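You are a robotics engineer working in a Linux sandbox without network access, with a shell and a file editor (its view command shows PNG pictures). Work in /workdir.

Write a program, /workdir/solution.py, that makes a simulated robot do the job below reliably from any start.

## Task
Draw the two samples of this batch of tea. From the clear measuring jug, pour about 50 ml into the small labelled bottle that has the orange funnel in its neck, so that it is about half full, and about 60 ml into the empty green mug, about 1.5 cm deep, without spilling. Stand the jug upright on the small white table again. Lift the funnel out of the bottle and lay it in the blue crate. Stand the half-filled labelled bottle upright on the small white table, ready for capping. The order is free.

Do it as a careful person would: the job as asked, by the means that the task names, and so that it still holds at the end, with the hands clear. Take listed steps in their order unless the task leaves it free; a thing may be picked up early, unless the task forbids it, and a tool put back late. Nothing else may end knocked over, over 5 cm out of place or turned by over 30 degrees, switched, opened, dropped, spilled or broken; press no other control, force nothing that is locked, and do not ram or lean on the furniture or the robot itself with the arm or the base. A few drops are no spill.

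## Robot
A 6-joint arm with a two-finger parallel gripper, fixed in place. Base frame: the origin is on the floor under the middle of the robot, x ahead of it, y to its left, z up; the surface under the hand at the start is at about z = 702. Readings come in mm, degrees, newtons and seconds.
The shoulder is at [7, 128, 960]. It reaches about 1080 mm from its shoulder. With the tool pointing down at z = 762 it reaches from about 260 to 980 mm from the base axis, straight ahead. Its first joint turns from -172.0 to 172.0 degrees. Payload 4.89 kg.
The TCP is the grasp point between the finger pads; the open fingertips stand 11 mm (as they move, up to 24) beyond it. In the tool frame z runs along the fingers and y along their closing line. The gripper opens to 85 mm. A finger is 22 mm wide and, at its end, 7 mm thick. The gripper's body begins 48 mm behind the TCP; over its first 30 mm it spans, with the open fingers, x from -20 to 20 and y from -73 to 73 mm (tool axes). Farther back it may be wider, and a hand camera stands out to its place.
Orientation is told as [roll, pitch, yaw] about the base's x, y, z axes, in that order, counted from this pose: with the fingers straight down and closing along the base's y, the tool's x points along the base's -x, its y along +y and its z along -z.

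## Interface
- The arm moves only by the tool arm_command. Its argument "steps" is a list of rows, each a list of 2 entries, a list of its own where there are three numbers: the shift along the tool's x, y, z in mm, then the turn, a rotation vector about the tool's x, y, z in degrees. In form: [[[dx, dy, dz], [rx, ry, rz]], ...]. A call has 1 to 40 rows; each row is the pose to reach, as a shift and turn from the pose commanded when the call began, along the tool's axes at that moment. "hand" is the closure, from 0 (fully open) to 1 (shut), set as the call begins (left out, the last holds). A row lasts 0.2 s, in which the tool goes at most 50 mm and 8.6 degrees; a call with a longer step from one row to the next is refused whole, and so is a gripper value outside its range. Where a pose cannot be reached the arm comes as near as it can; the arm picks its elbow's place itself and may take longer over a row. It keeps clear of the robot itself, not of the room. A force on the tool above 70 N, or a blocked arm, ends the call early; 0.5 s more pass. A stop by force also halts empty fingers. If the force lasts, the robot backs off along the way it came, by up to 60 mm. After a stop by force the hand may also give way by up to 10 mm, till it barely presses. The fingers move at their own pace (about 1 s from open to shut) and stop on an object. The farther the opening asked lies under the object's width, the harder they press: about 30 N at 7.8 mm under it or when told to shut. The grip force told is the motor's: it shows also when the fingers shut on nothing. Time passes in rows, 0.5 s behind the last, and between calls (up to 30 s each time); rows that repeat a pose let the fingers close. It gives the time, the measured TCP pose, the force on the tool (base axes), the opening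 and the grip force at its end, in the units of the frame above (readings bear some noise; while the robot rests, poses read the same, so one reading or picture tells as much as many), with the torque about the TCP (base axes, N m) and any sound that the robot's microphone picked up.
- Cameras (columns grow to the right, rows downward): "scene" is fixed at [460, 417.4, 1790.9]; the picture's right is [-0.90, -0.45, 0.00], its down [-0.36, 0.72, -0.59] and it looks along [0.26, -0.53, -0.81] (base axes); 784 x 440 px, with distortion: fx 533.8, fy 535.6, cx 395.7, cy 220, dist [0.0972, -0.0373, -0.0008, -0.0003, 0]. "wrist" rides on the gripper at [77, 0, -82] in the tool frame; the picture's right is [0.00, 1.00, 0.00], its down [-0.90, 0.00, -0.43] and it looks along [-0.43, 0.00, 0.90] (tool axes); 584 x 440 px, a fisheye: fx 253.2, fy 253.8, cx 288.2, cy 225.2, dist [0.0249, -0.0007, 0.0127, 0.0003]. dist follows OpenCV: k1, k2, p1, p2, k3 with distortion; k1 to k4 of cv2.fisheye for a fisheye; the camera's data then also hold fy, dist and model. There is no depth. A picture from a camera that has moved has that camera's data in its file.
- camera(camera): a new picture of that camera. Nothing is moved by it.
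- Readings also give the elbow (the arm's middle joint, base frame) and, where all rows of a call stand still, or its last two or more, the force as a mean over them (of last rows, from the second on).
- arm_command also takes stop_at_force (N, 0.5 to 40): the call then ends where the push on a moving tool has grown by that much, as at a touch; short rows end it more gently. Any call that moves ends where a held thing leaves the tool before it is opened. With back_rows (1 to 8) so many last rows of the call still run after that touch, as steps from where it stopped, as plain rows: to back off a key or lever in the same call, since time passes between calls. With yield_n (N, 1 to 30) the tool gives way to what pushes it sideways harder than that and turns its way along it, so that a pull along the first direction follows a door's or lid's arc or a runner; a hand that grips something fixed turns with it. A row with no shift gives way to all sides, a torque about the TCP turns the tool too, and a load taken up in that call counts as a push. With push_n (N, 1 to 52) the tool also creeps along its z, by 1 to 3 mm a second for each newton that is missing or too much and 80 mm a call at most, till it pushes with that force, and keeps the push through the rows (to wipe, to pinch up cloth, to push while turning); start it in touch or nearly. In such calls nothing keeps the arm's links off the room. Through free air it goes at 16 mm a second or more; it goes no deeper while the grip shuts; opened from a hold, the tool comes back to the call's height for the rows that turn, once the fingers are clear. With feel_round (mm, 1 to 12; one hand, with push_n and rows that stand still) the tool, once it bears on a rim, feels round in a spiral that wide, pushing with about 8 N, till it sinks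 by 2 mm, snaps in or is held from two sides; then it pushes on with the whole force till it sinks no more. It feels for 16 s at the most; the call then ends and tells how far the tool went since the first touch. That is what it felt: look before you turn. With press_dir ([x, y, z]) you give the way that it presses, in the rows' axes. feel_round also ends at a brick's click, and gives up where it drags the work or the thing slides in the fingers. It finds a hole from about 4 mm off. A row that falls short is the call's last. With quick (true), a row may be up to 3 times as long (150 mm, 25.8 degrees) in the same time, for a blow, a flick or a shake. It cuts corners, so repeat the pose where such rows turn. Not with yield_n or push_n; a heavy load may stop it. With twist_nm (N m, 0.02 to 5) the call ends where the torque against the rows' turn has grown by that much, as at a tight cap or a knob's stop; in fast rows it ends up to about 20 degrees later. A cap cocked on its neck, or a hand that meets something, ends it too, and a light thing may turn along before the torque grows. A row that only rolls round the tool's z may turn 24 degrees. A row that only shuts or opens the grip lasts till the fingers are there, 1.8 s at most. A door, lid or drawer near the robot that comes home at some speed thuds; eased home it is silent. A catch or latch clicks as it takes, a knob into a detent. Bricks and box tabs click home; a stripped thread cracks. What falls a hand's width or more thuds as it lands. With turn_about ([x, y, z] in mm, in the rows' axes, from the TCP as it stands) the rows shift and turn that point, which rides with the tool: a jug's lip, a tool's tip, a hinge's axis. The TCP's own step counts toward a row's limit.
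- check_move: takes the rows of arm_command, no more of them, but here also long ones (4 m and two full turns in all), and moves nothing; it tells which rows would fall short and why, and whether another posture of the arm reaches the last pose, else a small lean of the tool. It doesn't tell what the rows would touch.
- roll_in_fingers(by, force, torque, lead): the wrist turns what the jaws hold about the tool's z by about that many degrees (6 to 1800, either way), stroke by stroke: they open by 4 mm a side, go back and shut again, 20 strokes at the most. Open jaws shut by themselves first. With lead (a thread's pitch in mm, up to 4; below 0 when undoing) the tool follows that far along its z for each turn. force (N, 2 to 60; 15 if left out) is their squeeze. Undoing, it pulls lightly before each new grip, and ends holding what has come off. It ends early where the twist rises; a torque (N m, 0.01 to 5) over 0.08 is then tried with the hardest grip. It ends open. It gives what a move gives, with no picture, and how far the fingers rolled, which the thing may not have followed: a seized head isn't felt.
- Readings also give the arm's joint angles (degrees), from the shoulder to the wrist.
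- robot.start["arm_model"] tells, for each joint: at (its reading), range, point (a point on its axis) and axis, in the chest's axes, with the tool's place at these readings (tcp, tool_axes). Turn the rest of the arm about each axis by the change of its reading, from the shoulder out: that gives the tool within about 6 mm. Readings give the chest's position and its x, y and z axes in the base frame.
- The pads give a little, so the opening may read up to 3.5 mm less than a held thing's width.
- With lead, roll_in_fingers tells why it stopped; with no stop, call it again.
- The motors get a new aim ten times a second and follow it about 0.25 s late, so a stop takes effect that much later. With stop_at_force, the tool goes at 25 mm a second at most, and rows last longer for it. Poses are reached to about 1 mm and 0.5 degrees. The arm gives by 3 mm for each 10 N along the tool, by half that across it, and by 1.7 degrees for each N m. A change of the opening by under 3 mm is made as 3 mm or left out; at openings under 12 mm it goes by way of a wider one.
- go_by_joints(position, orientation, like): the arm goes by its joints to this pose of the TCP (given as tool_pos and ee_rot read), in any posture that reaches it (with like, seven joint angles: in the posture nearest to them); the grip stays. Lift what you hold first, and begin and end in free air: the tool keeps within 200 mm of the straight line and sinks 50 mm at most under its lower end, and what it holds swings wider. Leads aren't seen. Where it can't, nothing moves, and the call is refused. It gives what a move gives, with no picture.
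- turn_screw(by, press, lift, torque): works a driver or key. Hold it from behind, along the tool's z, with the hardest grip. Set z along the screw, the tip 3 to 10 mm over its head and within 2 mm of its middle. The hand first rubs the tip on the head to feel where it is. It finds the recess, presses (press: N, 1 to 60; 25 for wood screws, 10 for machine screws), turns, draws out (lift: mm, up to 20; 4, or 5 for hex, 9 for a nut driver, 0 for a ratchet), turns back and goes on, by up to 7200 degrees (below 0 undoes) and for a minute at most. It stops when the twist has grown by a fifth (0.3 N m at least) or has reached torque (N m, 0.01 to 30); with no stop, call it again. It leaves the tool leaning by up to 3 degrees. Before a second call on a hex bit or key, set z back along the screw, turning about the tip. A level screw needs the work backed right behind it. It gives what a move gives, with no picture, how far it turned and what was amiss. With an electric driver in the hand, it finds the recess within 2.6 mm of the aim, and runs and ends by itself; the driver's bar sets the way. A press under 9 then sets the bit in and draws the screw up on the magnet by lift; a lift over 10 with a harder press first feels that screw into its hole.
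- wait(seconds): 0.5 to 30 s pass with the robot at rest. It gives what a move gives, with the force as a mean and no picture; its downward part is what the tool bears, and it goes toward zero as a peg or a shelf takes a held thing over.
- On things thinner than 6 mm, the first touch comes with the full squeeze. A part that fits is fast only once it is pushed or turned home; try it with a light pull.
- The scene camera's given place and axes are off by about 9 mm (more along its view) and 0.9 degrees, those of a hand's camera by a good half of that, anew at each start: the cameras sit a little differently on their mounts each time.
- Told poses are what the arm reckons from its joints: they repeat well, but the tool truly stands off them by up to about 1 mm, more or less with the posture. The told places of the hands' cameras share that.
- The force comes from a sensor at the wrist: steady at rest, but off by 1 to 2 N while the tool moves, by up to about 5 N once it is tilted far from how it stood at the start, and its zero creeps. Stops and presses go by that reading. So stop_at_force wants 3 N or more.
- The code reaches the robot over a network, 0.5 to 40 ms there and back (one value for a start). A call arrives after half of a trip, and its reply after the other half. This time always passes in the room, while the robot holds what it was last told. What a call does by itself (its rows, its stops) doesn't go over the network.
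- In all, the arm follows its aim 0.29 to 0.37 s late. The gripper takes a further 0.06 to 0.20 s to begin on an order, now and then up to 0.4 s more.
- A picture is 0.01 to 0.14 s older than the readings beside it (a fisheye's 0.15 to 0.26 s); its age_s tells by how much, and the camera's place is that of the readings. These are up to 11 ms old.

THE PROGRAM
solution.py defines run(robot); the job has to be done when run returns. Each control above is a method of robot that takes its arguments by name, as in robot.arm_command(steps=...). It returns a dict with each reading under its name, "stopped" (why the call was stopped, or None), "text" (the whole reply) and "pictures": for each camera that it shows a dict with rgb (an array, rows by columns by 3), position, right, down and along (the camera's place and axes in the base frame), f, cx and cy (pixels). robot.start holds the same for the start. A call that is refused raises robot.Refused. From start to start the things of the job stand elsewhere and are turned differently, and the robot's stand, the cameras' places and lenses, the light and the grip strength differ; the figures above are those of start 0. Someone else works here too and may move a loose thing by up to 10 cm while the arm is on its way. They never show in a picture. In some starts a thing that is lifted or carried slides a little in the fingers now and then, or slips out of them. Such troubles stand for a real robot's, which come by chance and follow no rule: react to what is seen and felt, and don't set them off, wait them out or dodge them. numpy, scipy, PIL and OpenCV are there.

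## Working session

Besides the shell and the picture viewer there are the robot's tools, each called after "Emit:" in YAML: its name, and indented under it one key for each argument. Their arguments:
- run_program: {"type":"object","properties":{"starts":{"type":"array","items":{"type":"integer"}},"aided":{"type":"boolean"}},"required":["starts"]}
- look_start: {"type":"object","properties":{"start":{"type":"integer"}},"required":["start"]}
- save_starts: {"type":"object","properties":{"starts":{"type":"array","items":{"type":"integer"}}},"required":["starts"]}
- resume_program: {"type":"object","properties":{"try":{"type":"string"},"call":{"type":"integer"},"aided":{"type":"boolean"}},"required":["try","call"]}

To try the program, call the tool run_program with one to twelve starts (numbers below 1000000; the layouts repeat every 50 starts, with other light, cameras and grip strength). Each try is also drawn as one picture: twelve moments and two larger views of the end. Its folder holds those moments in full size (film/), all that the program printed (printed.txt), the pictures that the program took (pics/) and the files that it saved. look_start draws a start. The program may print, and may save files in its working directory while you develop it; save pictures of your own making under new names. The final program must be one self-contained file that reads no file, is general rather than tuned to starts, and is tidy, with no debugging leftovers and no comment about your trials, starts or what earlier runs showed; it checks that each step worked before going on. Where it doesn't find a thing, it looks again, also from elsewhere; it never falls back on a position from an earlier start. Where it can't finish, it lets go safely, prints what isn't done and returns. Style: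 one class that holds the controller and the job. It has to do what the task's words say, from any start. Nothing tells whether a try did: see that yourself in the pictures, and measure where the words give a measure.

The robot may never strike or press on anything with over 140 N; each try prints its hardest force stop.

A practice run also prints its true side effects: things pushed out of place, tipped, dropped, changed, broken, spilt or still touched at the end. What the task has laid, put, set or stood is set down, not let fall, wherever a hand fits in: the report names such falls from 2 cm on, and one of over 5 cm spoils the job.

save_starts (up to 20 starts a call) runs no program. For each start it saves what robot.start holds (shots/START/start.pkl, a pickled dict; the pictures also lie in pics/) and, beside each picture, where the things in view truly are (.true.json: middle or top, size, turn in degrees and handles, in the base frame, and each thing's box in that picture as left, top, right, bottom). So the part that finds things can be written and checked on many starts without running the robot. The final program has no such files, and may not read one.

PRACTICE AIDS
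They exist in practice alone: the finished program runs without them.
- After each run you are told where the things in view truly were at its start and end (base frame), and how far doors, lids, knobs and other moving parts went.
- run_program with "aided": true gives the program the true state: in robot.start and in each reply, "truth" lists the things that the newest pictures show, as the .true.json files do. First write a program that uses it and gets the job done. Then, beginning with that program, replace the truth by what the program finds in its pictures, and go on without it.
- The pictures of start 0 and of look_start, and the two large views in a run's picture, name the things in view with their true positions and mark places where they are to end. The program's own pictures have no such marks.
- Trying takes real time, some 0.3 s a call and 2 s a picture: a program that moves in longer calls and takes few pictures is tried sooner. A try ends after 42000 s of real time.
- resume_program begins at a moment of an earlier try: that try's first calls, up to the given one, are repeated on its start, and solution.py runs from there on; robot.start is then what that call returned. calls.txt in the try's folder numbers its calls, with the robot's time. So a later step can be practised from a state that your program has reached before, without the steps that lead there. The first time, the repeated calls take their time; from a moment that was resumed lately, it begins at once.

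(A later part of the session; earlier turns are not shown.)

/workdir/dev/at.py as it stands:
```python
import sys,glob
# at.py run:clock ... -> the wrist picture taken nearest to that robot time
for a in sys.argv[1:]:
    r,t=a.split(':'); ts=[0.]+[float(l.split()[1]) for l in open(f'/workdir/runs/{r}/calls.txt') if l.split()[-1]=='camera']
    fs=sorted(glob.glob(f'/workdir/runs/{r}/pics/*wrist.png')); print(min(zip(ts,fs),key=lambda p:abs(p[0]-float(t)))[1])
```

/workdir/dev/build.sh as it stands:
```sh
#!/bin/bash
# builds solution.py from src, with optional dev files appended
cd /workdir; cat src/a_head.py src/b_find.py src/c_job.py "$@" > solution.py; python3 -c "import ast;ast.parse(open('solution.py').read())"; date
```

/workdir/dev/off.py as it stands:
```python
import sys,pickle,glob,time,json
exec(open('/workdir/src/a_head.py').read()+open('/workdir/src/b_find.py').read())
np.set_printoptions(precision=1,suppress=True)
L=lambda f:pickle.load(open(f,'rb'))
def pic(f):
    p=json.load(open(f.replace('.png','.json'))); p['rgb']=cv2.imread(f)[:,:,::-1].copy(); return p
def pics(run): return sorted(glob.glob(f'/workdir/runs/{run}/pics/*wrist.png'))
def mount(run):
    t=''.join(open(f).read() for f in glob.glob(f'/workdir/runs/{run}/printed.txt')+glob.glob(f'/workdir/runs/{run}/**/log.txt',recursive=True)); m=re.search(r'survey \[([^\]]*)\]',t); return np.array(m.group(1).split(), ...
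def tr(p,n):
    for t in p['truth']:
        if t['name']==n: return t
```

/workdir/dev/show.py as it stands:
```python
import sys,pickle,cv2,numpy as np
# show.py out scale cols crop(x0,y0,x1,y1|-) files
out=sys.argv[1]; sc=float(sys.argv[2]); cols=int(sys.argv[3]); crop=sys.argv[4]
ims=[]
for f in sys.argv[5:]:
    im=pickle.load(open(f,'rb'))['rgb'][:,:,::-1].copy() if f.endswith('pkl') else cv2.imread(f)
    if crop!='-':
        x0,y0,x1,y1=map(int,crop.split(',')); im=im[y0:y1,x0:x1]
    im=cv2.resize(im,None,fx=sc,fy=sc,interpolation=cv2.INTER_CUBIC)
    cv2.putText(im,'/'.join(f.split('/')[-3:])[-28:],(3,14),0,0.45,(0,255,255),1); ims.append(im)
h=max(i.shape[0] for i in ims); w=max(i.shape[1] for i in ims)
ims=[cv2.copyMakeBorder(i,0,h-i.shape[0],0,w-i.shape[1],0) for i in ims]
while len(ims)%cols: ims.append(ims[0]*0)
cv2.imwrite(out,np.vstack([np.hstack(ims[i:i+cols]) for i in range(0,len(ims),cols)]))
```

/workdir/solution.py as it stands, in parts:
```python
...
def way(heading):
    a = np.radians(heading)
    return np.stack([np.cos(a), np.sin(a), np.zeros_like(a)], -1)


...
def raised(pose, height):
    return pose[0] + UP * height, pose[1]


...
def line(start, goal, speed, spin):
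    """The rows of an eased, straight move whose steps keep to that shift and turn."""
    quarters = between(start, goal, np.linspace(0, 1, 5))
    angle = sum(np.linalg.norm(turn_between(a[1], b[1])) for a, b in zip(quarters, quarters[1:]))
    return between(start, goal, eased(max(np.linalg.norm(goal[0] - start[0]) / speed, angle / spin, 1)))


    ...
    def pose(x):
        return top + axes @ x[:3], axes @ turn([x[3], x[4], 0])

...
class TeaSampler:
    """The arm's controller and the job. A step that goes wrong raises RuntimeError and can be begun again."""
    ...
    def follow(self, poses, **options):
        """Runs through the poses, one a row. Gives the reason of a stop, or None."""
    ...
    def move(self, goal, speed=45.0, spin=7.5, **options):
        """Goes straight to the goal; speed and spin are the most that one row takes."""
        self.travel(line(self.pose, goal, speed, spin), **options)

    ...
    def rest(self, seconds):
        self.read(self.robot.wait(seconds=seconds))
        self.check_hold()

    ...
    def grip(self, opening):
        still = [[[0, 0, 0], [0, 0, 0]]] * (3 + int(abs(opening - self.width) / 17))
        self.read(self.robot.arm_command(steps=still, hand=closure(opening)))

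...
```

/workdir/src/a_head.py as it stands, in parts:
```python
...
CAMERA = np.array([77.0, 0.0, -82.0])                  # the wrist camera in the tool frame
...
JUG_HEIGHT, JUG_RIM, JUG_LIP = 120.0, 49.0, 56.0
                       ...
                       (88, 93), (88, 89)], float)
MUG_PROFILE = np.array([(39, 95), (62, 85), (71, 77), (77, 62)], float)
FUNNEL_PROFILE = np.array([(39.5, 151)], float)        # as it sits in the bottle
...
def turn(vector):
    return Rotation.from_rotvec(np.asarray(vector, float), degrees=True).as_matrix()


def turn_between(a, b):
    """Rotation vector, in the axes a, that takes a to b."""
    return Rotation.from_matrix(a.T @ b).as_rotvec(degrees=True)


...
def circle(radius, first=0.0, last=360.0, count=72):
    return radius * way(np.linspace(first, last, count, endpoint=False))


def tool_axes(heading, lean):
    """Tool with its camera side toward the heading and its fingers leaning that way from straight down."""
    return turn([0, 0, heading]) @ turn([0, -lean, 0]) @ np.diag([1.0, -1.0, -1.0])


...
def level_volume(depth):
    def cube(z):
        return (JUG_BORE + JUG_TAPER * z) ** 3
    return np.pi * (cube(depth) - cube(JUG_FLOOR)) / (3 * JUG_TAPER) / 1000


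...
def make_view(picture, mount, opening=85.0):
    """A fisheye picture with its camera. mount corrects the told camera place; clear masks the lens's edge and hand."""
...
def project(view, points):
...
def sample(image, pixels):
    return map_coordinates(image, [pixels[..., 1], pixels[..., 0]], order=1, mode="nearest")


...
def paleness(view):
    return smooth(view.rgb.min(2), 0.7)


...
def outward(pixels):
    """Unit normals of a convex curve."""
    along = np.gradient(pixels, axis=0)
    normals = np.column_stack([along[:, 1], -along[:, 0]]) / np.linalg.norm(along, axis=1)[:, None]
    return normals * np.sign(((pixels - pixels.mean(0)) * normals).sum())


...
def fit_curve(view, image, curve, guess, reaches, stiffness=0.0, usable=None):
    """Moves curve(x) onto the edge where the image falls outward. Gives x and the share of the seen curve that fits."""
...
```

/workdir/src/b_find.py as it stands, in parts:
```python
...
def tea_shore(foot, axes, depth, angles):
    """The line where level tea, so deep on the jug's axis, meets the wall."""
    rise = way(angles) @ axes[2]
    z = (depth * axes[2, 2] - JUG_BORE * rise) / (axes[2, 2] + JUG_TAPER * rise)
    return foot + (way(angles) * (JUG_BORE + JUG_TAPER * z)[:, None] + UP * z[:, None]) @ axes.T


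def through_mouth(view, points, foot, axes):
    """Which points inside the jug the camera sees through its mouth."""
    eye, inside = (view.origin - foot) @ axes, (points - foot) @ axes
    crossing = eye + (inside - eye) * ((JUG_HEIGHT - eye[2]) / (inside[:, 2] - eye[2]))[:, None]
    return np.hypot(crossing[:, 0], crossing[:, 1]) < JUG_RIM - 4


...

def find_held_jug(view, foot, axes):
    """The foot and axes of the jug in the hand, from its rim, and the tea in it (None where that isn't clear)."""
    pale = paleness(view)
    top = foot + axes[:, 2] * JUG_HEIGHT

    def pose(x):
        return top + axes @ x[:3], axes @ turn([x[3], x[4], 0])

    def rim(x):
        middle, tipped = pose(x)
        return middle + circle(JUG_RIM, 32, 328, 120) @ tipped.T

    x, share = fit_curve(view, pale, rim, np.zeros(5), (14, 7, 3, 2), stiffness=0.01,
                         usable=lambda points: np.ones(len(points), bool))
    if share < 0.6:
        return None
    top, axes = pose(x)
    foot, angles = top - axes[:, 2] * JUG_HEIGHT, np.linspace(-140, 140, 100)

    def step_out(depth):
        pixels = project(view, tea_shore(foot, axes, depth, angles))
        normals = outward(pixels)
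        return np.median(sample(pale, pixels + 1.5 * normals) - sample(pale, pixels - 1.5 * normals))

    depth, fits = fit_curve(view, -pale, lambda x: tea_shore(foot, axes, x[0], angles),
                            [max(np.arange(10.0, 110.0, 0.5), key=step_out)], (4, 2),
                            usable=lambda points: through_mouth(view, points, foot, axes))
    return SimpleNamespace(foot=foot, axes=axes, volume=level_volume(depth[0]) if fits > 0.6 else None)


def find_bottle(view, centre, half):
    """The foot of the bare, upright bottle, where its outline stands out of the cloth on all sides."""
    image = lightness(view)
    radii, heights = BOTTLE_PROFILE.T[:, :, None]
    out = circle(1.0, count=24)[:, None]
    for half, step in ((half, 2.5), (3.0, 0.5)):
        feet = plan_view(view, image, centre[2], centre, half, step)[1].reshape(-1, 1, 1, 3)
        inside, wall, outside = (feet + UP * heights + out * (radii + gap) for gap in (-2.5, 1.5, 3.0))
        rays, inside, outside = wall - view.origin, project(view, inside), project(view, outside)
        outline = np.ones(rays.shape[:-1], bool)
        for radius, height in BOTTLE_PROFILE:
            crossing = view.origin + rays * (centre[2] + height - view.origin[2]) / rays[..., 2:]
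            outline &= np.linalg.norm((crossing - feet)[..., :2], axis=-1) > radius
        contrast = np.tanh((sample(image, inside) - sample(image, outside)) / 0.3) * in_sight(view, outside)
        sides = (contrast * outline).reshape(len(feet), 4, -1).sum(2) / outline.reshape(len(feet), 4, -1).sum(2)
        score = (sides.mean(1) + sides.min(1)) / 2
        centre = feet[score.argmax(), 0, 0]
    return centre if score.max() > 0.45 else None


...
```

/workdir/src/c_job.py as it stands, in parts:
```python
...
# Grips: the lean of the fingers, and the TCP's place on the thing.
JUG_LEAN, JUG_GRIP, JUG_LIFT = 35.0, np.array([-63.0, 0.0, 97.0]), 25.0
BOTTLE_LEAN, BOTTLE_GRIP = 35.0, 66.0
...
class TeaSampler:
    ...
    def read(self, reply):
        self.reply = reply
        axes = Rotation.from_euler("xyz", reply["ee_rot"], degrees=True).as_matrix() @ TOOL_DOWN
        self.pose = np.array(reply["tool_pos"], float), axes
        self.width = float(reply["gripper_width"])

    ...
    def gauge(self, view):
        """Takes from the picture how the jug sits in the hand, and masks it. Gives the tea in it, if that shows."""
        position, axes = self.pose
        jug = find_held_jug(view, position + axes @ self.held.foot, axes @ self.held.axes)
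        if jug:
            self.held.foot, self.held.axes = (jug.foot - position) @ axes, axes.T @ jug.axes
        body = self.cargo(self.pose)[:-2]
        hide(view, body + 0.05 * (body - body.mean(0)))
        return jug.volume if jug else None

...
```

```bash
cd /workdir && awk '$2>183 && $2<276' runs/019_start24/calls.txt | cut -c1-150 | head -80; ls runs/019_start24; python3 dev/show.py /tmp/a.png 1.2 2 100,0,484,440 $(python3 dev/at.py 019_start24:30 019_start24:260)
```

```text
113 183.9 s wait
114 183.9 s camera
115 187.7 s arm_command
116 191.4 s arm_command
117 193.2 s arm_command
118 195.3 s arm_command
119 197.8 s arm_command
120 198.8 s wait
121 198.8 s camera
122 200.7 s arm_command
123 201.7 s wait
124 201.7 s camera
125 207.8 s arm_command
126 208.8 s wait
127 208.8 s camera
128 212.2 s arm_command
129 213.2 s wait
130 213.3 s camera
131 216.8 s arm_command
132 217.8 s wait
133 217.8 s camera
134 220.8 s arm_command
135 221.8 s wait
136 221.8 s camera
137 225.6 s arm_command
138 226.7 s wait
139 226.7 s camera
140 231.3 s arm_command
141 232.3 s wait
142 232.3 s camera
143 237.4 s arm_command
144 238.5 s wait
145 239.5 s wait
146 239.5 s camera
147 242.3 s arm_command
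148 245.0 s arm_command
149 246.3 s arm_command
150 252.2 s arm_command
151 253.2 s wait
152 253.2 s camera
153 254.6 s arm_command
154 255.6 s wait
155 255.6 s camera
156 255.8 s check_move
157 256.7 s arm_command
158 257.7 s wait
159 257.7 s camera
160 260.1 s arm_command
161 262.0 s arm_command
162 264.1 s arm_command
163 265.9 s arm_command
164 268.2 s arm_command
165 271.7 s arm_command
166 273.2 s wait
167 273.2 s camera
168 273.3 s check_move
169 273.3 s check_move
calls.txt
film
film.png
log.txt
pics
printed.txt
solution.py
```

View /tmp/a.png

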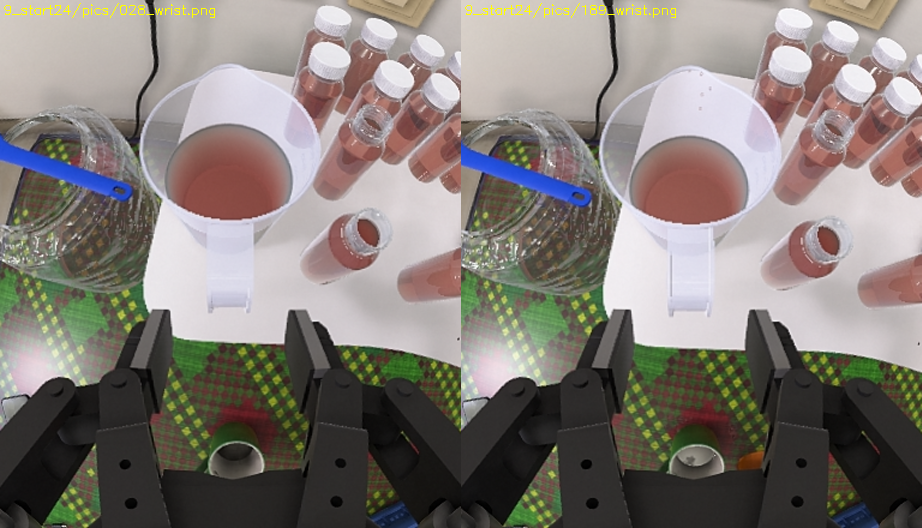

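```bash
cd /workdir && cp solution.py /tmp/sol_keep.py && cat > dev/x_replay.py <<'EOF'

np.set_printoptions(precision=1, suppress=True, linewidth=200)
def run(robot):
    s = TeaSampler(robot)
    def tell(tag):
        r = robot.camera(camera="wrist")
        j = [t for t in r['truth'] if 'jug' in t['name']]
        print(tag, s.reply['clock'], s.pose[0], s.width, s.reply['gripper_force'], s.reply['ft_force'], s.reply['wrist_torque'], {k: v for k, v in j[0].items() if k not in ('name', 'box', 'size')} if j else None)
    tell('start')
    s.grip(0); tell('shut')
    s.move(raised(s.pose, 25), 6); tell('lifted')
    goal = (s.pose[0] - way(9.9) * 200, s.pose[1])
    ps = line(s.pose, goal, 22, 7.5)
    s.follow(ps); tell('porch')
    s.rest(1.0); tell('rest')
    s.rest(5.0); tell('rest')
EOF
dev/build.sh dev/x_replay.py
```

```text
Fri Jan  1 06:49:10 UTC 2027
```

Emit:
resume_program:
  try: "019_start24"
  call: 162
  aided: true

```text
start 24: the program ran to its end; ended at 279 s after 11 calls; force stops 0; side effects: jug is still touched; picture: runs/020_start24/film.png
truly, at the start (base frame, mm): measuring jug middle [907.0, 131.0, 1009.0], turned 10.0 degrees; labelled sample bottle middle [570.0, -50.0, 756.0], turned -90.0 degrees; tasting mug middle [616.0, 79.0, 749.0], turned 134.0 degrees; white lap table top [965.0, -50.0, 949.0], turned -90.0 degrees; small orange funnel middle [570.0, -50.0, 815.0], turned -90.0 degrees; crate top [403.0, -271.0, 714.0], turned -62.0 degrees
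truly, at the end (base frame, mm): measuring jug middle [688.0, 93.0, 991.0], turned 10.0 degrees; labelled sample bottle middle [521.0, -74.0, 723.0], turned 113.0 degrees; tasting mug middle [616.0, 79.0, 749.0], turned 134.0 degrees; white lap table top [965.0, -50.0, 949.0], turned -90.0 degrees; small orange funnel middle [581.0, -55.0, 728.0], turned 152.0 degrees; crate top [403.0, -271.0, 714.0], turned -62.0 degrees; open tea bottle middle [892.0, 45.0, 1003.0], turned -20.0 degrees; open tea bottle middle [890.0, -55.0, 1003.0], turned 50.0 degrees; open tea bottle middle [974.0, 42.0, 1003.0], turned -90.0 degrees; white lap table middle [956.0, -51.0, 932.0], turned -90.0 degrees; white screw cap middle [1025.0, 75.0, 1053.0], turned -90.0 degrees; small tea bottle middle [1025.0, 75.0, 1003.0], turned -90.0 degrees; white screw cap middle [1026.0, 22.0, 1053.0], turned -43.0 degrees; white screw cap middle [942.0, -136.0, 956.0], turned -90.0 degrees; small tea bottle middle [1026.0, 22.0, 1003.0], turned -43.0 degrees; white screw cap middle [927.0, -170.0, 956.0], turned 120.0 degrees
truly, parts that move: right table leg turns from 0 (shut) to 99 (open) degrees: -0 at the start, -0 to -0 on the way, -0 at the end; left table leg turns from 0 (shut) to 99 (open) degrees: -0 at the start, -0 to -0 on the way, -0 at the end
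start 264.1 [ 862.9  122.9 1047. ] 28.8 0.1 [-1.8, -0.1, 1.4] [-0.02, -0.02, -0.01] {'centre': [911.0, 131.0, 1009.0], 'yaw': 11.0, 'tilt': 0, 'foot_top_z': [949.0, 1069.0], 'handles': [[844.0, 119.0, 1021.0]]}
shut 266.0 [ 862.8  122.8 1047.2] 22.3 23.8 [-0.6, -0.7, 1.4] [-0.04, -0.03, -0.04] {'centre': [912.0, 132.0, 1009.0], 'yaw': 10.0, 'tilt': 0, 'foot_top_z': [949.0, 1069.0], 'handles': [[845.0, 120.0, 1021.0]]}
lifted 268.3 [ 862.9  123.3 1070.9] 22.3 23.4 [-0.2, 0.3, -2.7] [-0.06, 0.23, -0.03] {'centre': [912.0, 132.0, 1033.0], 'yaw': 10.0, 'tilt': 0, 'foot_top_z': [972.0, 1093.0], 'handles': [[845.0, 120.0, 1045.0]]}
porch 271.6 [ 666.1   89.2 1069.9] 22.8 23.8 [-0.1, 0.0, -2.5] [0.0, 0.13, 0.02] {'centre': [688.0, 93.0, 991.0], 'yaw': 10.0, 'tilt': 30, 'foot_top_z': [902.0, 1080.0], 'handles': [[635.0, 83.0, 1035.0]]}
rest 273.1 [ 666.2   89.2 1069.7] 22.8 24.0 [0.1, 0.2, -2.5] [-0.02, 0.16, 0.01] {'centre': [688.0, 93.0, 991.0], 'yaw': 10.0, 'tilt': 30, 'foot_top_z': [901.0, 1080.0], 'handles': [[635.0, 83.0, 1035.0]]}
rest 278.6 [ 666.2   89.2 1069.8] 22.8 24.1 [0.2, 0.5, -2.6] [-0.05, 0.17, -0.01] {'centre': [688.0, 93.0, 991.0], 'yaw': 10.0, 'tilt': 30, 'foot_top_z': [901.0, 1080.0], 'handles': [[635.0, 83.0, 1035.0]]}
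```

```bash
cd /workdir && cat > dev/x_replay.py <<'EOF'

np.set_printoptions(precision=1, suppress=True, linewidth=200)
def run(robot):
    s = TeaSampler(robot)
    def tell(tag):
        r = robot.camera(camera="wrist")
        j = [t for t in r['truth'] if 'jug' in t['name']]
        print(tag, s.reply['clock'], s.pose[0], s.width, s.reply['gripper_force'], s.reply['ft_force'][2], s.reply['wrist_torque'][1], (j[0]['centre'] - s.pose[0], j[0]['tilt'], j[0]['foot_top_z']) if j else None)
    s.grip(0)
    s.move(raised(s.pose, 25), 6); tell('lifted')
    for i in range(10):
        s.follow(line(s.pose, (s.pose[0] - way(9.9) * 20, s.pose[1]), 5, 7.5)); tell(i)
EOF
dev/build.sh dev/x_replay.py
```

```text
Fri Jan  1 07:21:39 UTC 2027
```

Emit:
resume_program:
  try: "019_start24"
  call: 162
  aided: true

```text
start 24: the program ran to its end; ended at 291 s after 23 calls; force stops 0; side effects: jug is still touched; picture: runs/021_start24/film.png
truly, at the start (base frame, mm): measuring jug middle [907.0, 131.0, 1009.0], turned 10.0 degrees; labelled sample bottle middle [570.0, -50.0, 756.0], turned -90.0 degrees; tasting mug middle [616.0, 79.0, 749.0], turned 134.0 degrees; white lap table top [965.0, -50.0, 949.0], turned -90.0 degrees; small orange funnel middle [570.0, -50.0, 815.0], turned -90.0 degrees; crate top [403.0, -271.0, 714.0], turned -62.0 degrees
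truly, at the end (base frame, mm): measuring jug middle [716.0, 98.0, 1032.0], turned 10.0 degrees; labelled sample bottle middle [521.0, -74.0, 723.0], turned 113.0 degrees; tasting mug middle [616.0, 79.0, 749.0], turned 134.0 degrees; white lap table top [965.0, -50.0, 949.0], turned -90.0 degrees; small orange funnel middle [581.0, -55.0, 728.0], turned 152.0 degrees; crate top [403.0, -271.0, 714.0], turned -62.0 degrees; open tea bottle middle [892.0, 45.0, 1003.0], turned -20.0 degrees; open tea bottle middle [890.0, -55.0, 1003.0], turned 50.0 degrees; open tea bottle middle [974.0, 42.0, 1003.0], turned -90.0 degrees; white lap table middle [956.0, -51.0, 932.0], turned -90.0 degrees; white screw cap middle [1025.0, 75.0, 1053.0], turned -90.0 degrees; small tea bottle middle [1025.0, 75.0, 1003.0], turned -90.0 degrees; white screw cap middle [1026.0, 22.0, 1053.0], turned -43.0 degrees; white screw cap middle [942.0, -136.0, 956.0], turned -90.0 degrees; small tea bottle middle [1026.0, 22.0, 1003.0], turned -43.0 degrees; white screw cap middle [927.0, -170.0, 956.0], turned 120.0 degrees
lifted 268.2 [ 863.3  123.4 1070.7] 22.3 23.5 -2.9 0.22 (array([ 48.7,   8.6, -37.7]), 0, [972.0, 1093.0])
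0 270.5 [ 843.6  119.9 1071. ] 22.3 24.0 -2.4 0.28 (array([ 48.4,   9.1, -38. ]), 0, [972.0, 1094.0])
1 272.8 [ 824.   116.5 1070.7] 22.3 24.0 -2.5 0.31 (array([ 49. ,   9.5, -37.7]), 0, [972.0, 1093.0])
2 275.1 [ 804.4  113.6 1071. ] 22.3 23.6 -2.5 0.28 (array([ 48.6,   8.4, -38. ]), 0, [972.0, 1094.0])
3 277.4 [ 784.5  109.5 1070.8] 22.3 23.1 -2.4 0.24 (array([ 48.5,   8.5, -37.8]), 0, [972.0, 1093.0])
4 279.7 [ 764.9  106.2 1071.2] 22.3 23.2 -2.9 0.28 (array([ 49.1,   8.8, -38.2]), 0, [972.0, 1094.0])
5 282.0 [ 745.2  102.7 1070.6] 22.3 23.5 -2.5 0.29 (array([ 48.8,   9.3, -37.6]), 0, [972.0, 1093.0])
6 284.3 [ 725.2   99.3 1070.6] 22.3 24.0 -2.5 0.29 (array([ 48.8,   8.7, -37.6]), 0, [972.0, 1093.0])
7 286.6 [ 705.7   96.1 1070.8] 22.3 24.0 -2.2 0.3 (array([ 48.3,   8.9, -37.8]), 0, [972.0, 1094.0])
8 288.9 [ 686.1   92.9 1070. ] 22.3 23.0 -2.4 0.27 (array([ 48.9,   9.1, -38. ]), 0, [971.0, 1093.0])
9 291.2 [ 666.9   89.2 1070.4] 22.3 23.1 -2.4 0.3 (array([ 49.1,   8.8, -38.4]), 0, [972.0, 1093.0])
```

```bash
cd /workdir && cat > dev/x_replay.py <<'EOF'

np.set_printoptions(precision=1, suppress=True, linewidth=200)
def run(robot):
    s = TeaSampler(robot)
    def tell(tag):
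        r = robot.camera(camera="wrist")
        j = [t for t in r['truth'] if 'jug' in t['name']]
        print(tag, s.reply['clock'], s.pose[0], s.width, s.reply['gripper_force'], s.reply['ft_force'][2], s.reply['wrist_torque'][1], (j[0]['centre'] - s.pose[0], j[0]['tilt'], j[0]['foot_top_z']) if j else None)
    s.grip(0)
    s.move(raised(s.pose, 25), 6); tell('lifted')
    for i in range(4):
        s.follow(line(s.pose, (s.pose[0] - way(9.9) * 50, s.pose[1]), 5, 7.5)); tell(i)
    for i in range(12):
        s.follow(line(s.pose, (s.pose[0] - way(9.9) * 200 * (-1) ** i, s.pose[1]), 22, 7.5)); tell(i)
EOF
dev/build.sh dev/x_replay.py
```

```text
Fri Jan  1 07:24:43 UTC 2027
```

Emit:
resume_program:
  try: "019_start24"
  call: 162
  aided: true

```text
start 24: the program ran to its end; ended at 322 s after 35 calls; force stops 0; side effects: jug is still touched; picture: runs/022_start24/film.png
truly, at the start (base frame, mm): measuring jug middle [907.0, 131.0, 1009.0], turned 10.0 degrees; labelled sample bottle middle [570.0, -50.0, 756.0], turned -90.0 degrees; tasting mug middle [616.0, 79.0, 749.0], turned 134.0 degrees; white lap table top [965.0, -50.0, 949.0], turned -90.0 degrees; small orange funnel middle [570.0, -50.0, 815.0], turned -90.0 degrees; crate top [403.0, -271.0, 714.0], turned -62.0 degrees
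truly, at the end (base frame, mm): measuring jug middle [711.0, 99.0, 1023.0], turned 10.0 degrees; labelled sample bottle middle [521.0, -74.0, 723.0], turned 113.0 degrees; tasting mug middle [616.0, 79.0, 749.0], turned 134.0 degrees; white lap table top [965.0, -50.0, 949.0], turned -90.0 degrees; small orange funnel middle [581.0, -55.0, 728.0], turned 152.0 degrees; crate top [403.0, -271.0, 714.0], turned -62.0 degrees; open tea bottle middle [892.0, 45.0, 1003.0], turned -20.0 degrees; open tea bottle middle [890.0, -55.0, 1003.0], turned 50.0 degrees; open tea bottle middle [974.0, 42.0, 1003.0], turned -90.0 degrees; white lap table middle [956.0, -51.0, 932.0], turned -90.0 degrees; white screw cap middle [1025.0, 75.0, 1053.0], turned -90.0 degrees; small tea bottle middle [1025.0, 75.0, 1003.0], turned -90.0 degrees; white screw cap middle [1026.0, 22.0, 1053.0], turned -43.0 degrees; white screw cap middle [942.0, -136.0, 956.0], turned -90.0 degrees; small tea bottle middle [1026.0, 22.0, 1003.0], turned -43.0 degrees; white screw cap middle [927.0, -170.0, 956.0], turned 120.0 degrees
lifted 268.2 [ 863.3  123.4 1070.7] 22.3 23.5 -2.9 0.22 (array([ 48.7,   8.6, -37.7]), 0, [972.0, 1093.0])
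0 271.7 [ 814.2  115.1 1071. ] 22.3 24.0 -2.1 0.31 (array([ 48.8,   8.9, -38. ]), 0, [972.0, 1094.0])
1 275.2 [ 765.4  106.5 1070.7] 22.3 24.0 -2.3 0.27 (array([ 48.6,   9.5, -37.7]), 0, [972.0, 1093.0])
2 278.7 [ 715.9   97.8 1070.2] 22.3 23.6 -2.3 0.31 (array([ 49.1,   9.2, -38.2]), 0, [971.0, 1093.0])
3 282.2 [ 666.3   89.  1070. ] 22.3 23.1 -2.6 0.24 (array([ 48.7,   9. , -38. ]), 0, [971.0, 1093.0])
0 285.5 [ 468.9   55.2 1069.7] 22.3 23.2 -2.6 0.29 (array([ 48.1,   8.8, -37.7]), 0, [971.0, 1093.0])
1 288.8 [ 666.2   89.6 1070.3] 22.3 23.4 -2.5 0.21 (array([ 48.8,   9.4, -38.3]), 0, [972.0, 1093.0])
2 292.1 [ 469.5   55.3 1070.2] 22.3 23.6 -2.7 0.27 (array([ 48.5,   8.7, -37.2]), 0, [973.0, 1093.0])
3 295.4 [ 666.4   89.8 1069.9] 22.3 23.7 -2.5 0.22 (array([ 48.6,   9.2, -37.9]), 0, [972.0, 1093.0])
4 298.7 [ 469.5   55.5 1070.1] 22.3 24.4 -2.4 0.28 (array([ 47.5,   8.5, -42.1]), 4, [963.0, 1093.0])
5 302.0 [ 666.3   90.  1069.9] 22.3 24.3 -2.4 0.19 (array([ 46.7,   9. , -41.9]), 4, [962.0, 1093.0])
6 305.3 [ 469.2   55.6 1070.4] 22.3 24.0 -2.4 0.26 (array([ 46.8,   8.4, -42.4]), 4, [963.0, 1094.0])
7 308.6 [ 666.4   90.2 1070.1] 22.3 23.9 -2.7 0.17 (array([ 44.6,   7.8, -47.1]), 8, [953.0, 1093.0])
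8 311.9 [ 469.    55.7 1070. ] 22.3 24.5 -2.6 0.22 (array([ 45. ,   8.3, -47. ]), 8, [953.0, 1093.0])
9 315.2 [ 666.2   90.2 1070.2] 22.3 23.6 -2.4 0.15 (array([ 44.8,   7.8, -47.2]), 8, [953.0, 1093.0])
10 318.5 [ 469.4   56.1 1070.2] 22.3 24.6 -2.1 0.27 (array([ 44.6,   7.9, -47.2]), 8, [953.0, 1093.0])
11 321.8 [ 666.    90.4 1070.1] 22.3 23.7 -2.3 0.19 (array([ 45. ,   8.6, -47.1]), 8, [952.0, 1093.0])
```

```bash
cd /workdir; grep -c "held None" runs/01[5-9]*/log.txt | grep -v ":0"; grep -h "held.*None" runs/01[5-9]*/log.txt | grep -v "held None" | head -20; python3 dev/show.py /tmp/a.png 0.8 3 - $(python3 dev/at.py 019_start24:279 019_start24:306 019_start24:331 019_start24:347 019_start24:383 019_start24:430)
```

```text
runs/017_start11/log.txt:1
runs/017_start14/log.txt:2
runs/018_start20/log.txt:2
runs/019_start24/log.txt:23
82.8   held [-0.2  0.4 -0.5] [ 0.  -0.1  0. ] None
64.5   held [-0.7  0.6  0.1] [ 0.  -0.1 -0. ] None
57.1   held [-0.5  0.1  0.1] [-0.1 -0.1  0. ] None
58.8   held [ 0.1 -0.1 -0.4] [-0.1  0.3  0. ] None
91.8   held [-0.3 -0.1 -0.4] [-0.3  0.2  0. ] None
```

View /tmp/a.png

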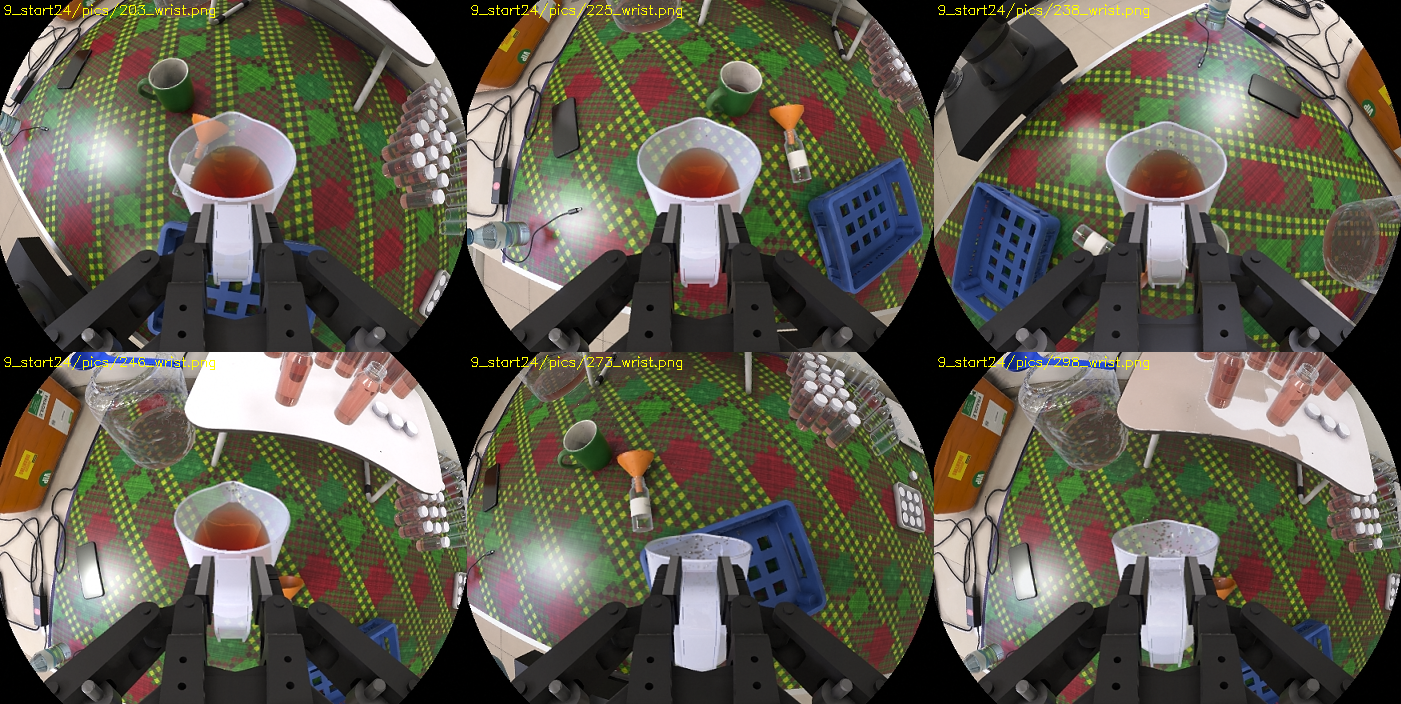

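```bash
cd /workdir && for r in 017_start11 017_start14 018_start20; do echo $r; grep -B1 -A2 "held None" runs/$r/log.txt; done; python3 dev/show.py /tmp/a.png 0.8 3 - $(for r in 017_start11 017_start14 018_start20; do for t in $(grep "held None" runs/$r/log.txt | cut -d' ' -f1); do python3 dev/at.py $r:$t; done; done)
```

```text
017_start11
37.1 take jug 22.4 39.1
50.1   held None
55.7 sight mug 370.4 [591.9 216. ] [570.3   0.5]
64.5   held [-0.7  0.6  0.1] [ 0.  -0.1 -0. ] None
017_start14
44.3   held [-2.7 -0.1  3.2] [-0.  -0.6 -0. ] 372.3
50.0   held None
55.8 sight mug 370.7 [659.6 197.4] [620.7  -1.4]
64.5   rim mug [-0.9  0.6] 100
73.5 pour mug True head 41.1 amount 62.0 lag 0.0
78.5   held None
84.1 sight mug 309.0 [659.8 197.5] [620.7  -1.4]
89.7 sight funnel 307.2 [659.8 197.5] [620.2  -2.6]
018_start20
37.1 take jug 22.5 42.1
49.9   held None
58.0 sight mug 369.5 [647.1 152.3] [ 509.3 -122.8]
67.0   rim mug [-0.5 -0.1] 100
76.2 pour mug True head 56.9 amount 62.0 lag 0.0
81.2   held None
86.9 sight mug 306.3 [647.4 153.4] [ 509.3 -122.8]
92.8 sight funnel 305.7 [648.5 155.5] [572.  -49.7]
```

View /tmp/a.png

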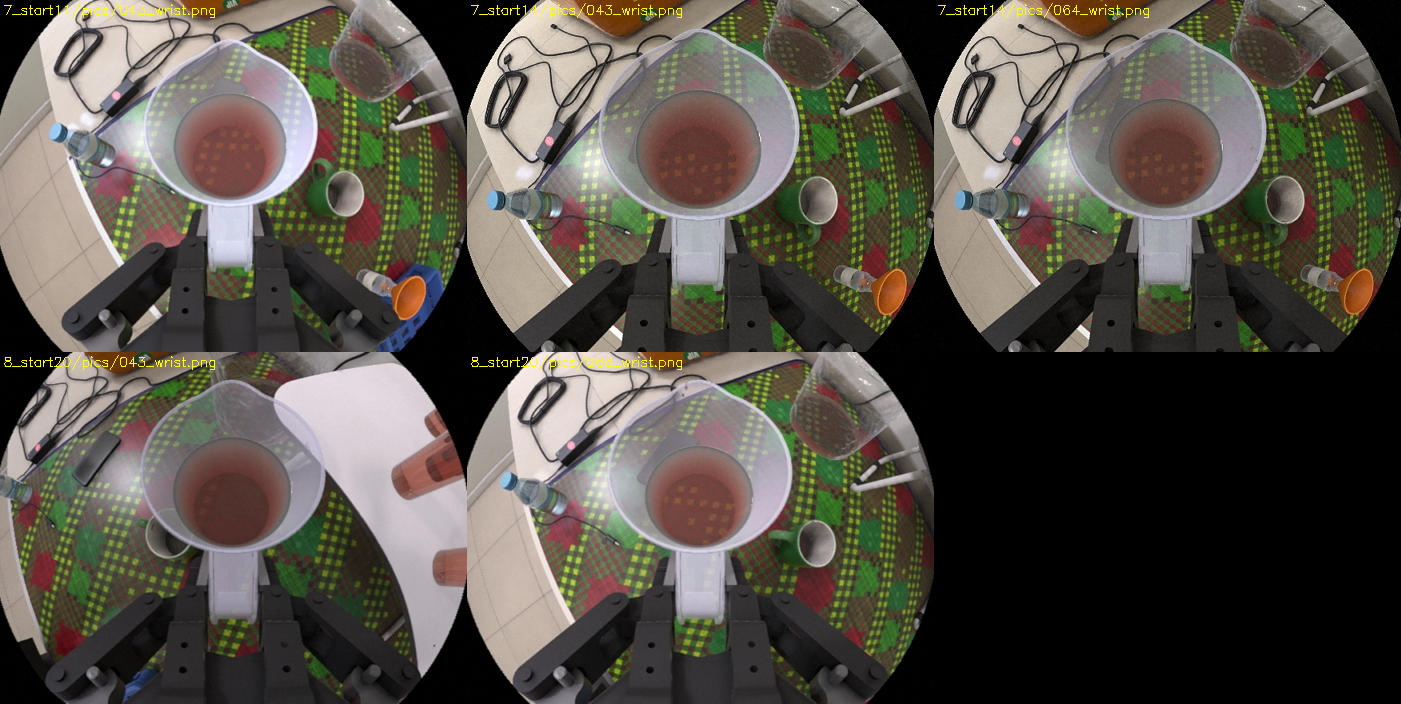

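```bash
cd /workdir && python3 - <<'EOF'
import re
s=open('src/b_find.py').read()
old=s[s.index('def find_held_jug'):s.index('def find_bottle')]
new='''def fit_jug_rim(view, foot, axes, reaches):
    """The share of the jug's rim that fits near this foot and these axes, with the foot and axes that it gives."""
    top = foot + axes[:, 2] * JUG_HEIGHT

    def pose(x):
        return top + axes @ x[:3], axes @ turn([x[3], x[4], 0])

    def rim(x):
        middle, tipped = pose(x)
        return middle + circle(JUG_RIM, 32, 328, 120) @ tipped.T

    x, share = fit_curve(view, paleness(view), rim, np.zeros(5), reaches, stiffness=0.01,
                         usable=lambda points: np.ones(len(points), bool))
    middle, tipped = pose(x)
    return share, middle - tipped[:, 2] * JUG_HEIGHT, tipped


def find_held_jug(view, grip, foot, axes):
    """The foot and axes of the jug that hangs from that grip, however it has swung, and its tea (None if unclear)."""
    fits = [fit_jug_rim(view, foot, axes, (4, 3, 2))]
    for pitch in (0, 5, -6, 12, -14, 20, 28, 36, 44):
        swing = turn(axes[:, 1] * pitch)
        fits.append(fit_jug_rim(view, grip + swing @ (foot - grip), swing @ axes, (12, 7, 3, 2)))
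    fits = [fit for fit in fits if fit[0] > 0.55 and np.linalg.norm((grip - fit[1]) @ fit[2] - JUG_GRIP) < 30]
    if not fits:
        return None
    _, foot, axes = max(fits, key=lambda fit: fit[0])
    pale, angles = paleness(view), np.linspace(-140, 140, 100)

    def step_out(depth):
        pixels = project(view, tea_shore(foot, axes, depth, angles))
        normals = outward(pixels)
        return np.median(sample(pale, pixels + 1.5 * normals) - sample(pale, pixels - 1.5 * normals))

    depth, share = fit_curve(view, -pale, lambda x: tea_shore(foot, axes, x[0], angles),
                             [max(np.arange(10.0, 110.0, 0.5), key=step_out)], (4, 2),
                             usable=lambda points: through_mouth(view, points, foot, axes))
    return SimpleNamespace(foot=foot, axes=axes, volume=level_volume(depth[0]) if share > 0.6 else None)


'''
s=s.replace(old,new); open('src/b_find.py','w').write(s)
a=open('src/a_head.py').read()
a=a.replace("MUG_PROFILE = ","JUG_GRIP = np.array([-63.0, 0.0, 97.0])                # the TCP's place on the handle\nMUG_PROFILE = ",1); open('src/a_head.py','w').write(a)
c=open('src/c_job.py').read()
c=c.replace("JUG_LEAN, JUG_GRIP, JUG_LIFT = 35.0, np.array([-63.0, 0.0, 97.0]), 25.0","JUG_LEAN, JUG_LIFT = 35.0, 25.0")
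c=c.replace("jug = find_held_jug(view, position + axes @ self.held.foot, axes @ self.held.axes)","jug = find_held_jug(view, position, position + axes @ self.held.foot, axes @ self.held.axes)")
open('src/c_job.py','w').write(c)
EOF
cat >> dev/off.py <<'EOF'
def tool_of(p):
    u,_,v=np.linalg.svd(np.column_stack([p['right'],p['down'],p['along']])); A=u@v
    C=np.column_stack([[0,1,0],[-0.90,0,-0.43],[-0.43,0,0.90]]); u,_,v=np.linalg.svd(C); C=u@v
    T=A@C.T; return np.array(p['position'])-T@CAMERA,T
def timed(run):
    ts=[0.]+[float(l.split()[1]) for l in open(f'/workdir/runs/{run}/calls.txt') if l.split()[-1]=='camera']
    return list(zip(ts,pics(run)))
def held_pics(run):
    ev=[(float(l.split()[0]),l.split()[1]) for l in open(f'/workdir/runs/{run}/log.txt') if ' take jug' in l or ' down jug' in l]
    for t,f in timed(run):
        e=[k for s,k in ev if s<t]
        if e and e[-1]=='take': yield t,f
EOF
cat > dev/t_wide.py <<'EOF'
exec(open('/workdir/dev/off.py').read())
import os
from multiprocessing import Pool
def one(run):
    m=mount(run); out=[run]
    ax0=tool_axes(0,35).T; foot0=(-JUG_GRIP+[0,0,4])@tool_axes(0,35); ax,foot=ax0,foot0
    global fit_jug_rim
    for t,f in held_pics(run):
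        p=pic(f); v=make_view(p,m,22); P,T=tool_of(p); sh=[]
        orig=fit_jug_rim
        def spy(*a):
            r=orig(*a); sh.append(int(100*r[0])); return r
        fit_jug_rim=spy; t0=time.time()
        j=find_held_jug(v,P,P+T@foot,T@ax); fit_jug_rim=orig
        if j:
            foot,ax=(j.foot-P)@T,T.T@j.axes
            out.append(f'  {t:6.1f} {turn_between(ax0,ax)[:2]} {(P-j.foot)@j.axes} {j.volume and round(j.volume)} {sh} {time.time()-t0:.1f}')
        else: out.append(f'  {t:6.1f} NONE {sh}')
    return '\n'.join(out)
runs=sys.argv[1:] or sorted(os.path.basename(os.path.dirname(f)) for f in glob.glob('/workdir/runs/01[789]*/log.txt'))
with Pool(4) as P: 
    for o in P.imap(one,runs): print(o)
EOF
nproc; python3 dev/t_wide.py > /tmp/wide.txt; grep -c . /tmp/wide.txt; grep -c NONE /tmp/wide.txt; grep -A40 -E "019_start24" /tmp/wide.txt | cut -c1-130; grep -A10 -E "017_start14|018_start20" /tmp/wide.txt | cut -c1-130
```

```text
2
306
0
019_start24
    43.1 [-0.1 -0.8] [-62.9  -0.4  92.4] 374 [77, 77, 77, 77, 43, 22, 15, 25, 68, 29] 0.5
    48.4 [-0.  -0.7] [-63.   -0.4  92.3] 370 [83, 83, 83, 83, 38, 25, 15, 17, 17, 60] 0.6
    52.7 [-0.  -0.9] [-63.1  -0.4  92.5] 369 [82, 82, 82, 82, 42, 32, 20, 7, 47, 50] 0.6
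    61.8 [  1.8 -11. ] [-65.5  -2.   90.5] 361 [23, 38, 33, 89, 18, 90, 10, 7, 5, 5] 0.6
    70.4 [  1.7 -10.4] [-65.4  -1.7  90.7] 370 [92, 92, 92, 92, 35, 20, 21, 20, 71, 93] 0.5
    80.2 [ 1. -6.] [-64.6  -1.2  91.9] 352 [42, 91, 91, 25, 91, 20, 16, 23, 21, 15] 0.4
    95.8 [ 0.8 -2.1] [-63.9  -0.9  92.5] 304 [62, 90, 90, 39, 90, 28, 32, 16, 8, 5] 0.3
   102.6 [ 0.7 -2.1] [-63.9  -0.9  92.6] 304 [83, 83, 83, 83, 33, 27, 29, 18, 13, 13] 0.3
   108.8 [ 0.6 -2. ] [-64.   -0.9  92.6] 303 [80, 80, 80, 80, 30, 17, 24, 20, 26, 70] 0.3
   113.0 [ 0.7 -2.2] [-64.   -0.9  92.8] 302 [85, 85, 85, 85, 34, 27, 16, 15, 11, 38] 0.3
   118.9 [0.2 1.7] [-63.6  -0.4  93.2] 303 [89, 90, 90, 37, 90, 30, 17, 17, 20, 13] 0.3
   127.1 [0.3 1.8] [-63.6  -0.4  93.1] 304 [89, 89, 89, 89, 42, 30, 19, 20, 23, 21] 0.3
   131.3 [0.3 1.8] [-63.7  -0.4  93.1] 304 [89, 89, 89, 89, 37, 25, 28, 21, 22, 20] 0.3
   138.7 [0.5 1.6] [-63.9  -0.4  93.5] 304 [87, 87, 87, 87, 34, 28, 28, 19, 13, 15] 0.3
   144.9 [0.1 1.7] [-63.7  -0.4  93.4] 303 [90, 90, 90, 90, 90, 24, 19, 18, 21, 30] 0.3
   149.3 [0.3 1.8] [-63.7  -0.4  93.3] 303 [89, 89, 89, 89, 72, 20, 30, 13, 17, 12] 0.3
   159.1 [-0.   6.5] [-64.3   0.   95. ] 305 [30, 86, 86, 22, 86, 15, 26, 39, 20, 23] 0.3
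   167.3 [-0.1  6.5] [-64.3   0.   94.9] 305 [86, 86, 86, 86, 86, 27, 40, 30, 22, 24] 0.3
   183.9 [-0.2  6.9] [-64.3  -0.1  94.7] 307 [74, 74, 74, 74, 74, 25, 34, 41, 27, 35] 0.3
   273.2 [-0.2 28.5] [-68.3  -0.1 114. ] 307 [25, 32, 26, 23, 35, 20, 37, 84, 84, 84] 0.3
   279.5 [-0.1 31.7] [-69.9  -0.1 115.4] 291 [88, 88, 88, 88, 88, 37, 30, 26, 21, 25] 0.3
   283.7 [-0.1 31.7] [-70.   -0.2 115.4] 292 [88, 88, 88, 88, 40, 39, 25, 26, 25, 19] 0.3
   289.4 [-0.  31.7] [-70.1  -0.1 115.6] 287 [91, 91, 91, 91, 37, 35, 20, 24, 20, 20] 0.3
   293.6 [-0.  34.3] [-71.8  -0.1 116.9] 290 [92, 92, 92, 92, 92, 22, 28, 18, 20, 21] 0.3
   300.8 [ 0.  34.6] [-71.6  -0.1 116.4] 289 [73, 52, 73, 52, 40, 40, 22, 20, 18, 25] 0.3
   306.9 [-0.2 34.6] [-71.6  -0.1 116.5] 292 [85, 85, 85, 85, 39, 35, 25, 23, 21, 23] 0.3
   315.7 [-0.2 34.7] [-71.6  -0.1 116.5] 289 [85, 85, 85, 85, 85, 36, 22, 20, 20, 20] 0.3
   325.5 [-0.2 34.5] [-71.8  -0.1 116.9] 289 [95, 95, 95, 95, 75, 95, 23, 21, 17, 20] 0.3
   331.6 [-0.1 36.1] [-73.7   0.  118.7] 288 [94, 94, 94, 94, 94, 38, 25, 22, 20, 23] 0.3
   338.4 [-0.1 36.4] [-73.5  -0.1 118.3] 290 [92, 92, 92, 92, 30, 35, 35, 20, 20, 20] 0.3
   347.2 [-0.2 39.9] [-77.2  -0.1 121. ] 288 [83, 83, 83, 35, 83, 30, 29, 25, 22, 31] 0.3
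   361.9 [-0.1 76.4] [-77.1  -0.4 112. ] None [27, 25, 32, 25, 32, 35, 29, 70, 35, 29] 0.4
   366.1 [-0.1 76.5] [-77.1  -0.4 112. ] None [72, 72, 71, 71, 33, 35, 30, 33, 30, 28] 0.3
   372.0 [-0.1 72.3] [-77.6  -0.3 112.9] None [30, 88, 27, 88, 35, 38, 27, 31, 32, 28] 0.3
   376.2 [-0.1 69.6] [-78.3  -0.3 114. ] None [85, 85, 35, 85, 23, 39, 27, 33, 30, 25] 0.3
   383.3 [-0.2 69.5] [-78.4  -0.4 114.3] None [73, 73, 49, 73, 30, 30, 27, 21, 30, 32] 0.3
   389.5 [-0.2 69.5] [-78.4  -0.3 114.2] None [72, 50, 48, 72, 29, 32, 23, 30, 32, 32] 0.3
   398.2 [-0.2 69.6] [-78.3  -0.3 114.2] None [75, 75, 50, 75, 29, 34, 25, 29, 37, 36] 0.3
   408.0 [-0.1 69.6] [-78.2  -0.2 114. ] None [88, 88, 88, 88, 28, 35, 26, 25, 35, 28] 0.3
   414.2 [-0.2 69.6] [-78.3  -0.1 114. ] None [88, 88, 88, 88, 32, 34, 32, 36, 30, 28] 0.3
017_start14
    44.3 [ 0.3 -0.5] [-63.7   0.8  95. ] 372 [78, 78, 78, 78, 47, 34, 21, 22, 26, 17] 0.6
    50.1 [ 0.8 -0.5] [-63.9   0.9  95. ] 369 [65, 57, 64, 52, 45, 30, 31, 16, 46, 19] 0.6
    55.8 [ 0.4 -0.4] [-63.7   0.8  94.8] 371 [90, 90, 90, 90, 32, 22, 21, 16, 30, 15] 0.6
    64.5 [ 0.1 -0.6] [-63.7   0.8  95.2] 359 [90, 90, 90, 90, 30, 19, 21, 21, 20, 20] 0.6
    78.5 [ 0.9 -0.5] [-63.9   0.9  95.1] 306 [66, 61, 66, 54, 42, 27, 27, 18, 18, 25] 0.6
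    84.1 [ 0.4 -0.3] [-63.7   0.8  94.7] 309 [89, 89, 89, 89, 34, 27, 25, 19, 18, 16] 0.6
    89.7 [ 0.2 -0.4] [-63.8   0.8  95. ] 307 [79, 79, 79, 80, 41, 30, 20, 28, 16, 15] 0.6
    98.3 [ 0.2 -0.5] [-63.7   0.8  95.1] 292 [90, 90, 90, 90, 27, 35, 35, 20, 22, 18] 0.6
   112.3 [ 0.2 -0.4] [-63.8   0.8  95. ] 254 [80, 80, 80, 80, 41, 27, 21, 23, 16, 20] 0.6
   116.8 [ 0.1 -0.5] [-63.7   0.8  95.1] 255 [80, 80, 80, 80, 37, 25, 31, 25, 20, 22] 0.6
--
018_start20
    44.1 [ 0.1 -0.4] [-63.9   1.4  96. ] 372 [75, 75, 75, 75, 75, 19, 15, 20, 20, 17] 0.6
    50.0 [-0.3 -0.6] [-64.1   1.6  96.1] 367 [56, 41, 41, 56, 41, 20, 43, 15, 14, 12] 0.7
    58.0 [ 0.1 -0.3] [-64.1   1.4  95.9] 369 [85, 85, 85, 85, 85, 21, 22, 23, 14, 14] 0.6
    67.0 [ 0.2 -0.3] [-64.    1.4  96. ] 355 [89, 89, 89, 89, 89, 25, 32, 15, 23, 15] 0.6
    81.3 [ 0.3 -0.6] [-64.2   1.4  96.4] 304 [66, 53, 66, 48, 40, 27, 30, 20, 20, 18] 0.6
    86.9 [ 0.1 -0.4] [-64.1   1.4  96. ] 306 [90, 90, 90, 90, 90, 20, 34, 26, 20, 16] 0.6
    92.8 [ 0.2 -0.3] [-64.    1.4  95.9] 306 [85, 85, 85, 85, 86, 24, 30, 15, 20, 28] 0.6
   101.7 [ 0.1 -0.6] [-64.    1.4  96.3] 288 [90, 90, 90, 90, 90, 28, 28, 23, 26, 18] 0.6
   115.8 [ 0.2 -0.4] [-64.    1.4  96.1] 249 [90, 90, 90, 90, 60, 15, 35, 18, 21, 18] 0.6
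   120.9 [-0.  -0.5] [-64.    1.4  96.2] 250 [76, 76, 76, 76, 76, 17, 24, 26, 20, 33] 0.6
```

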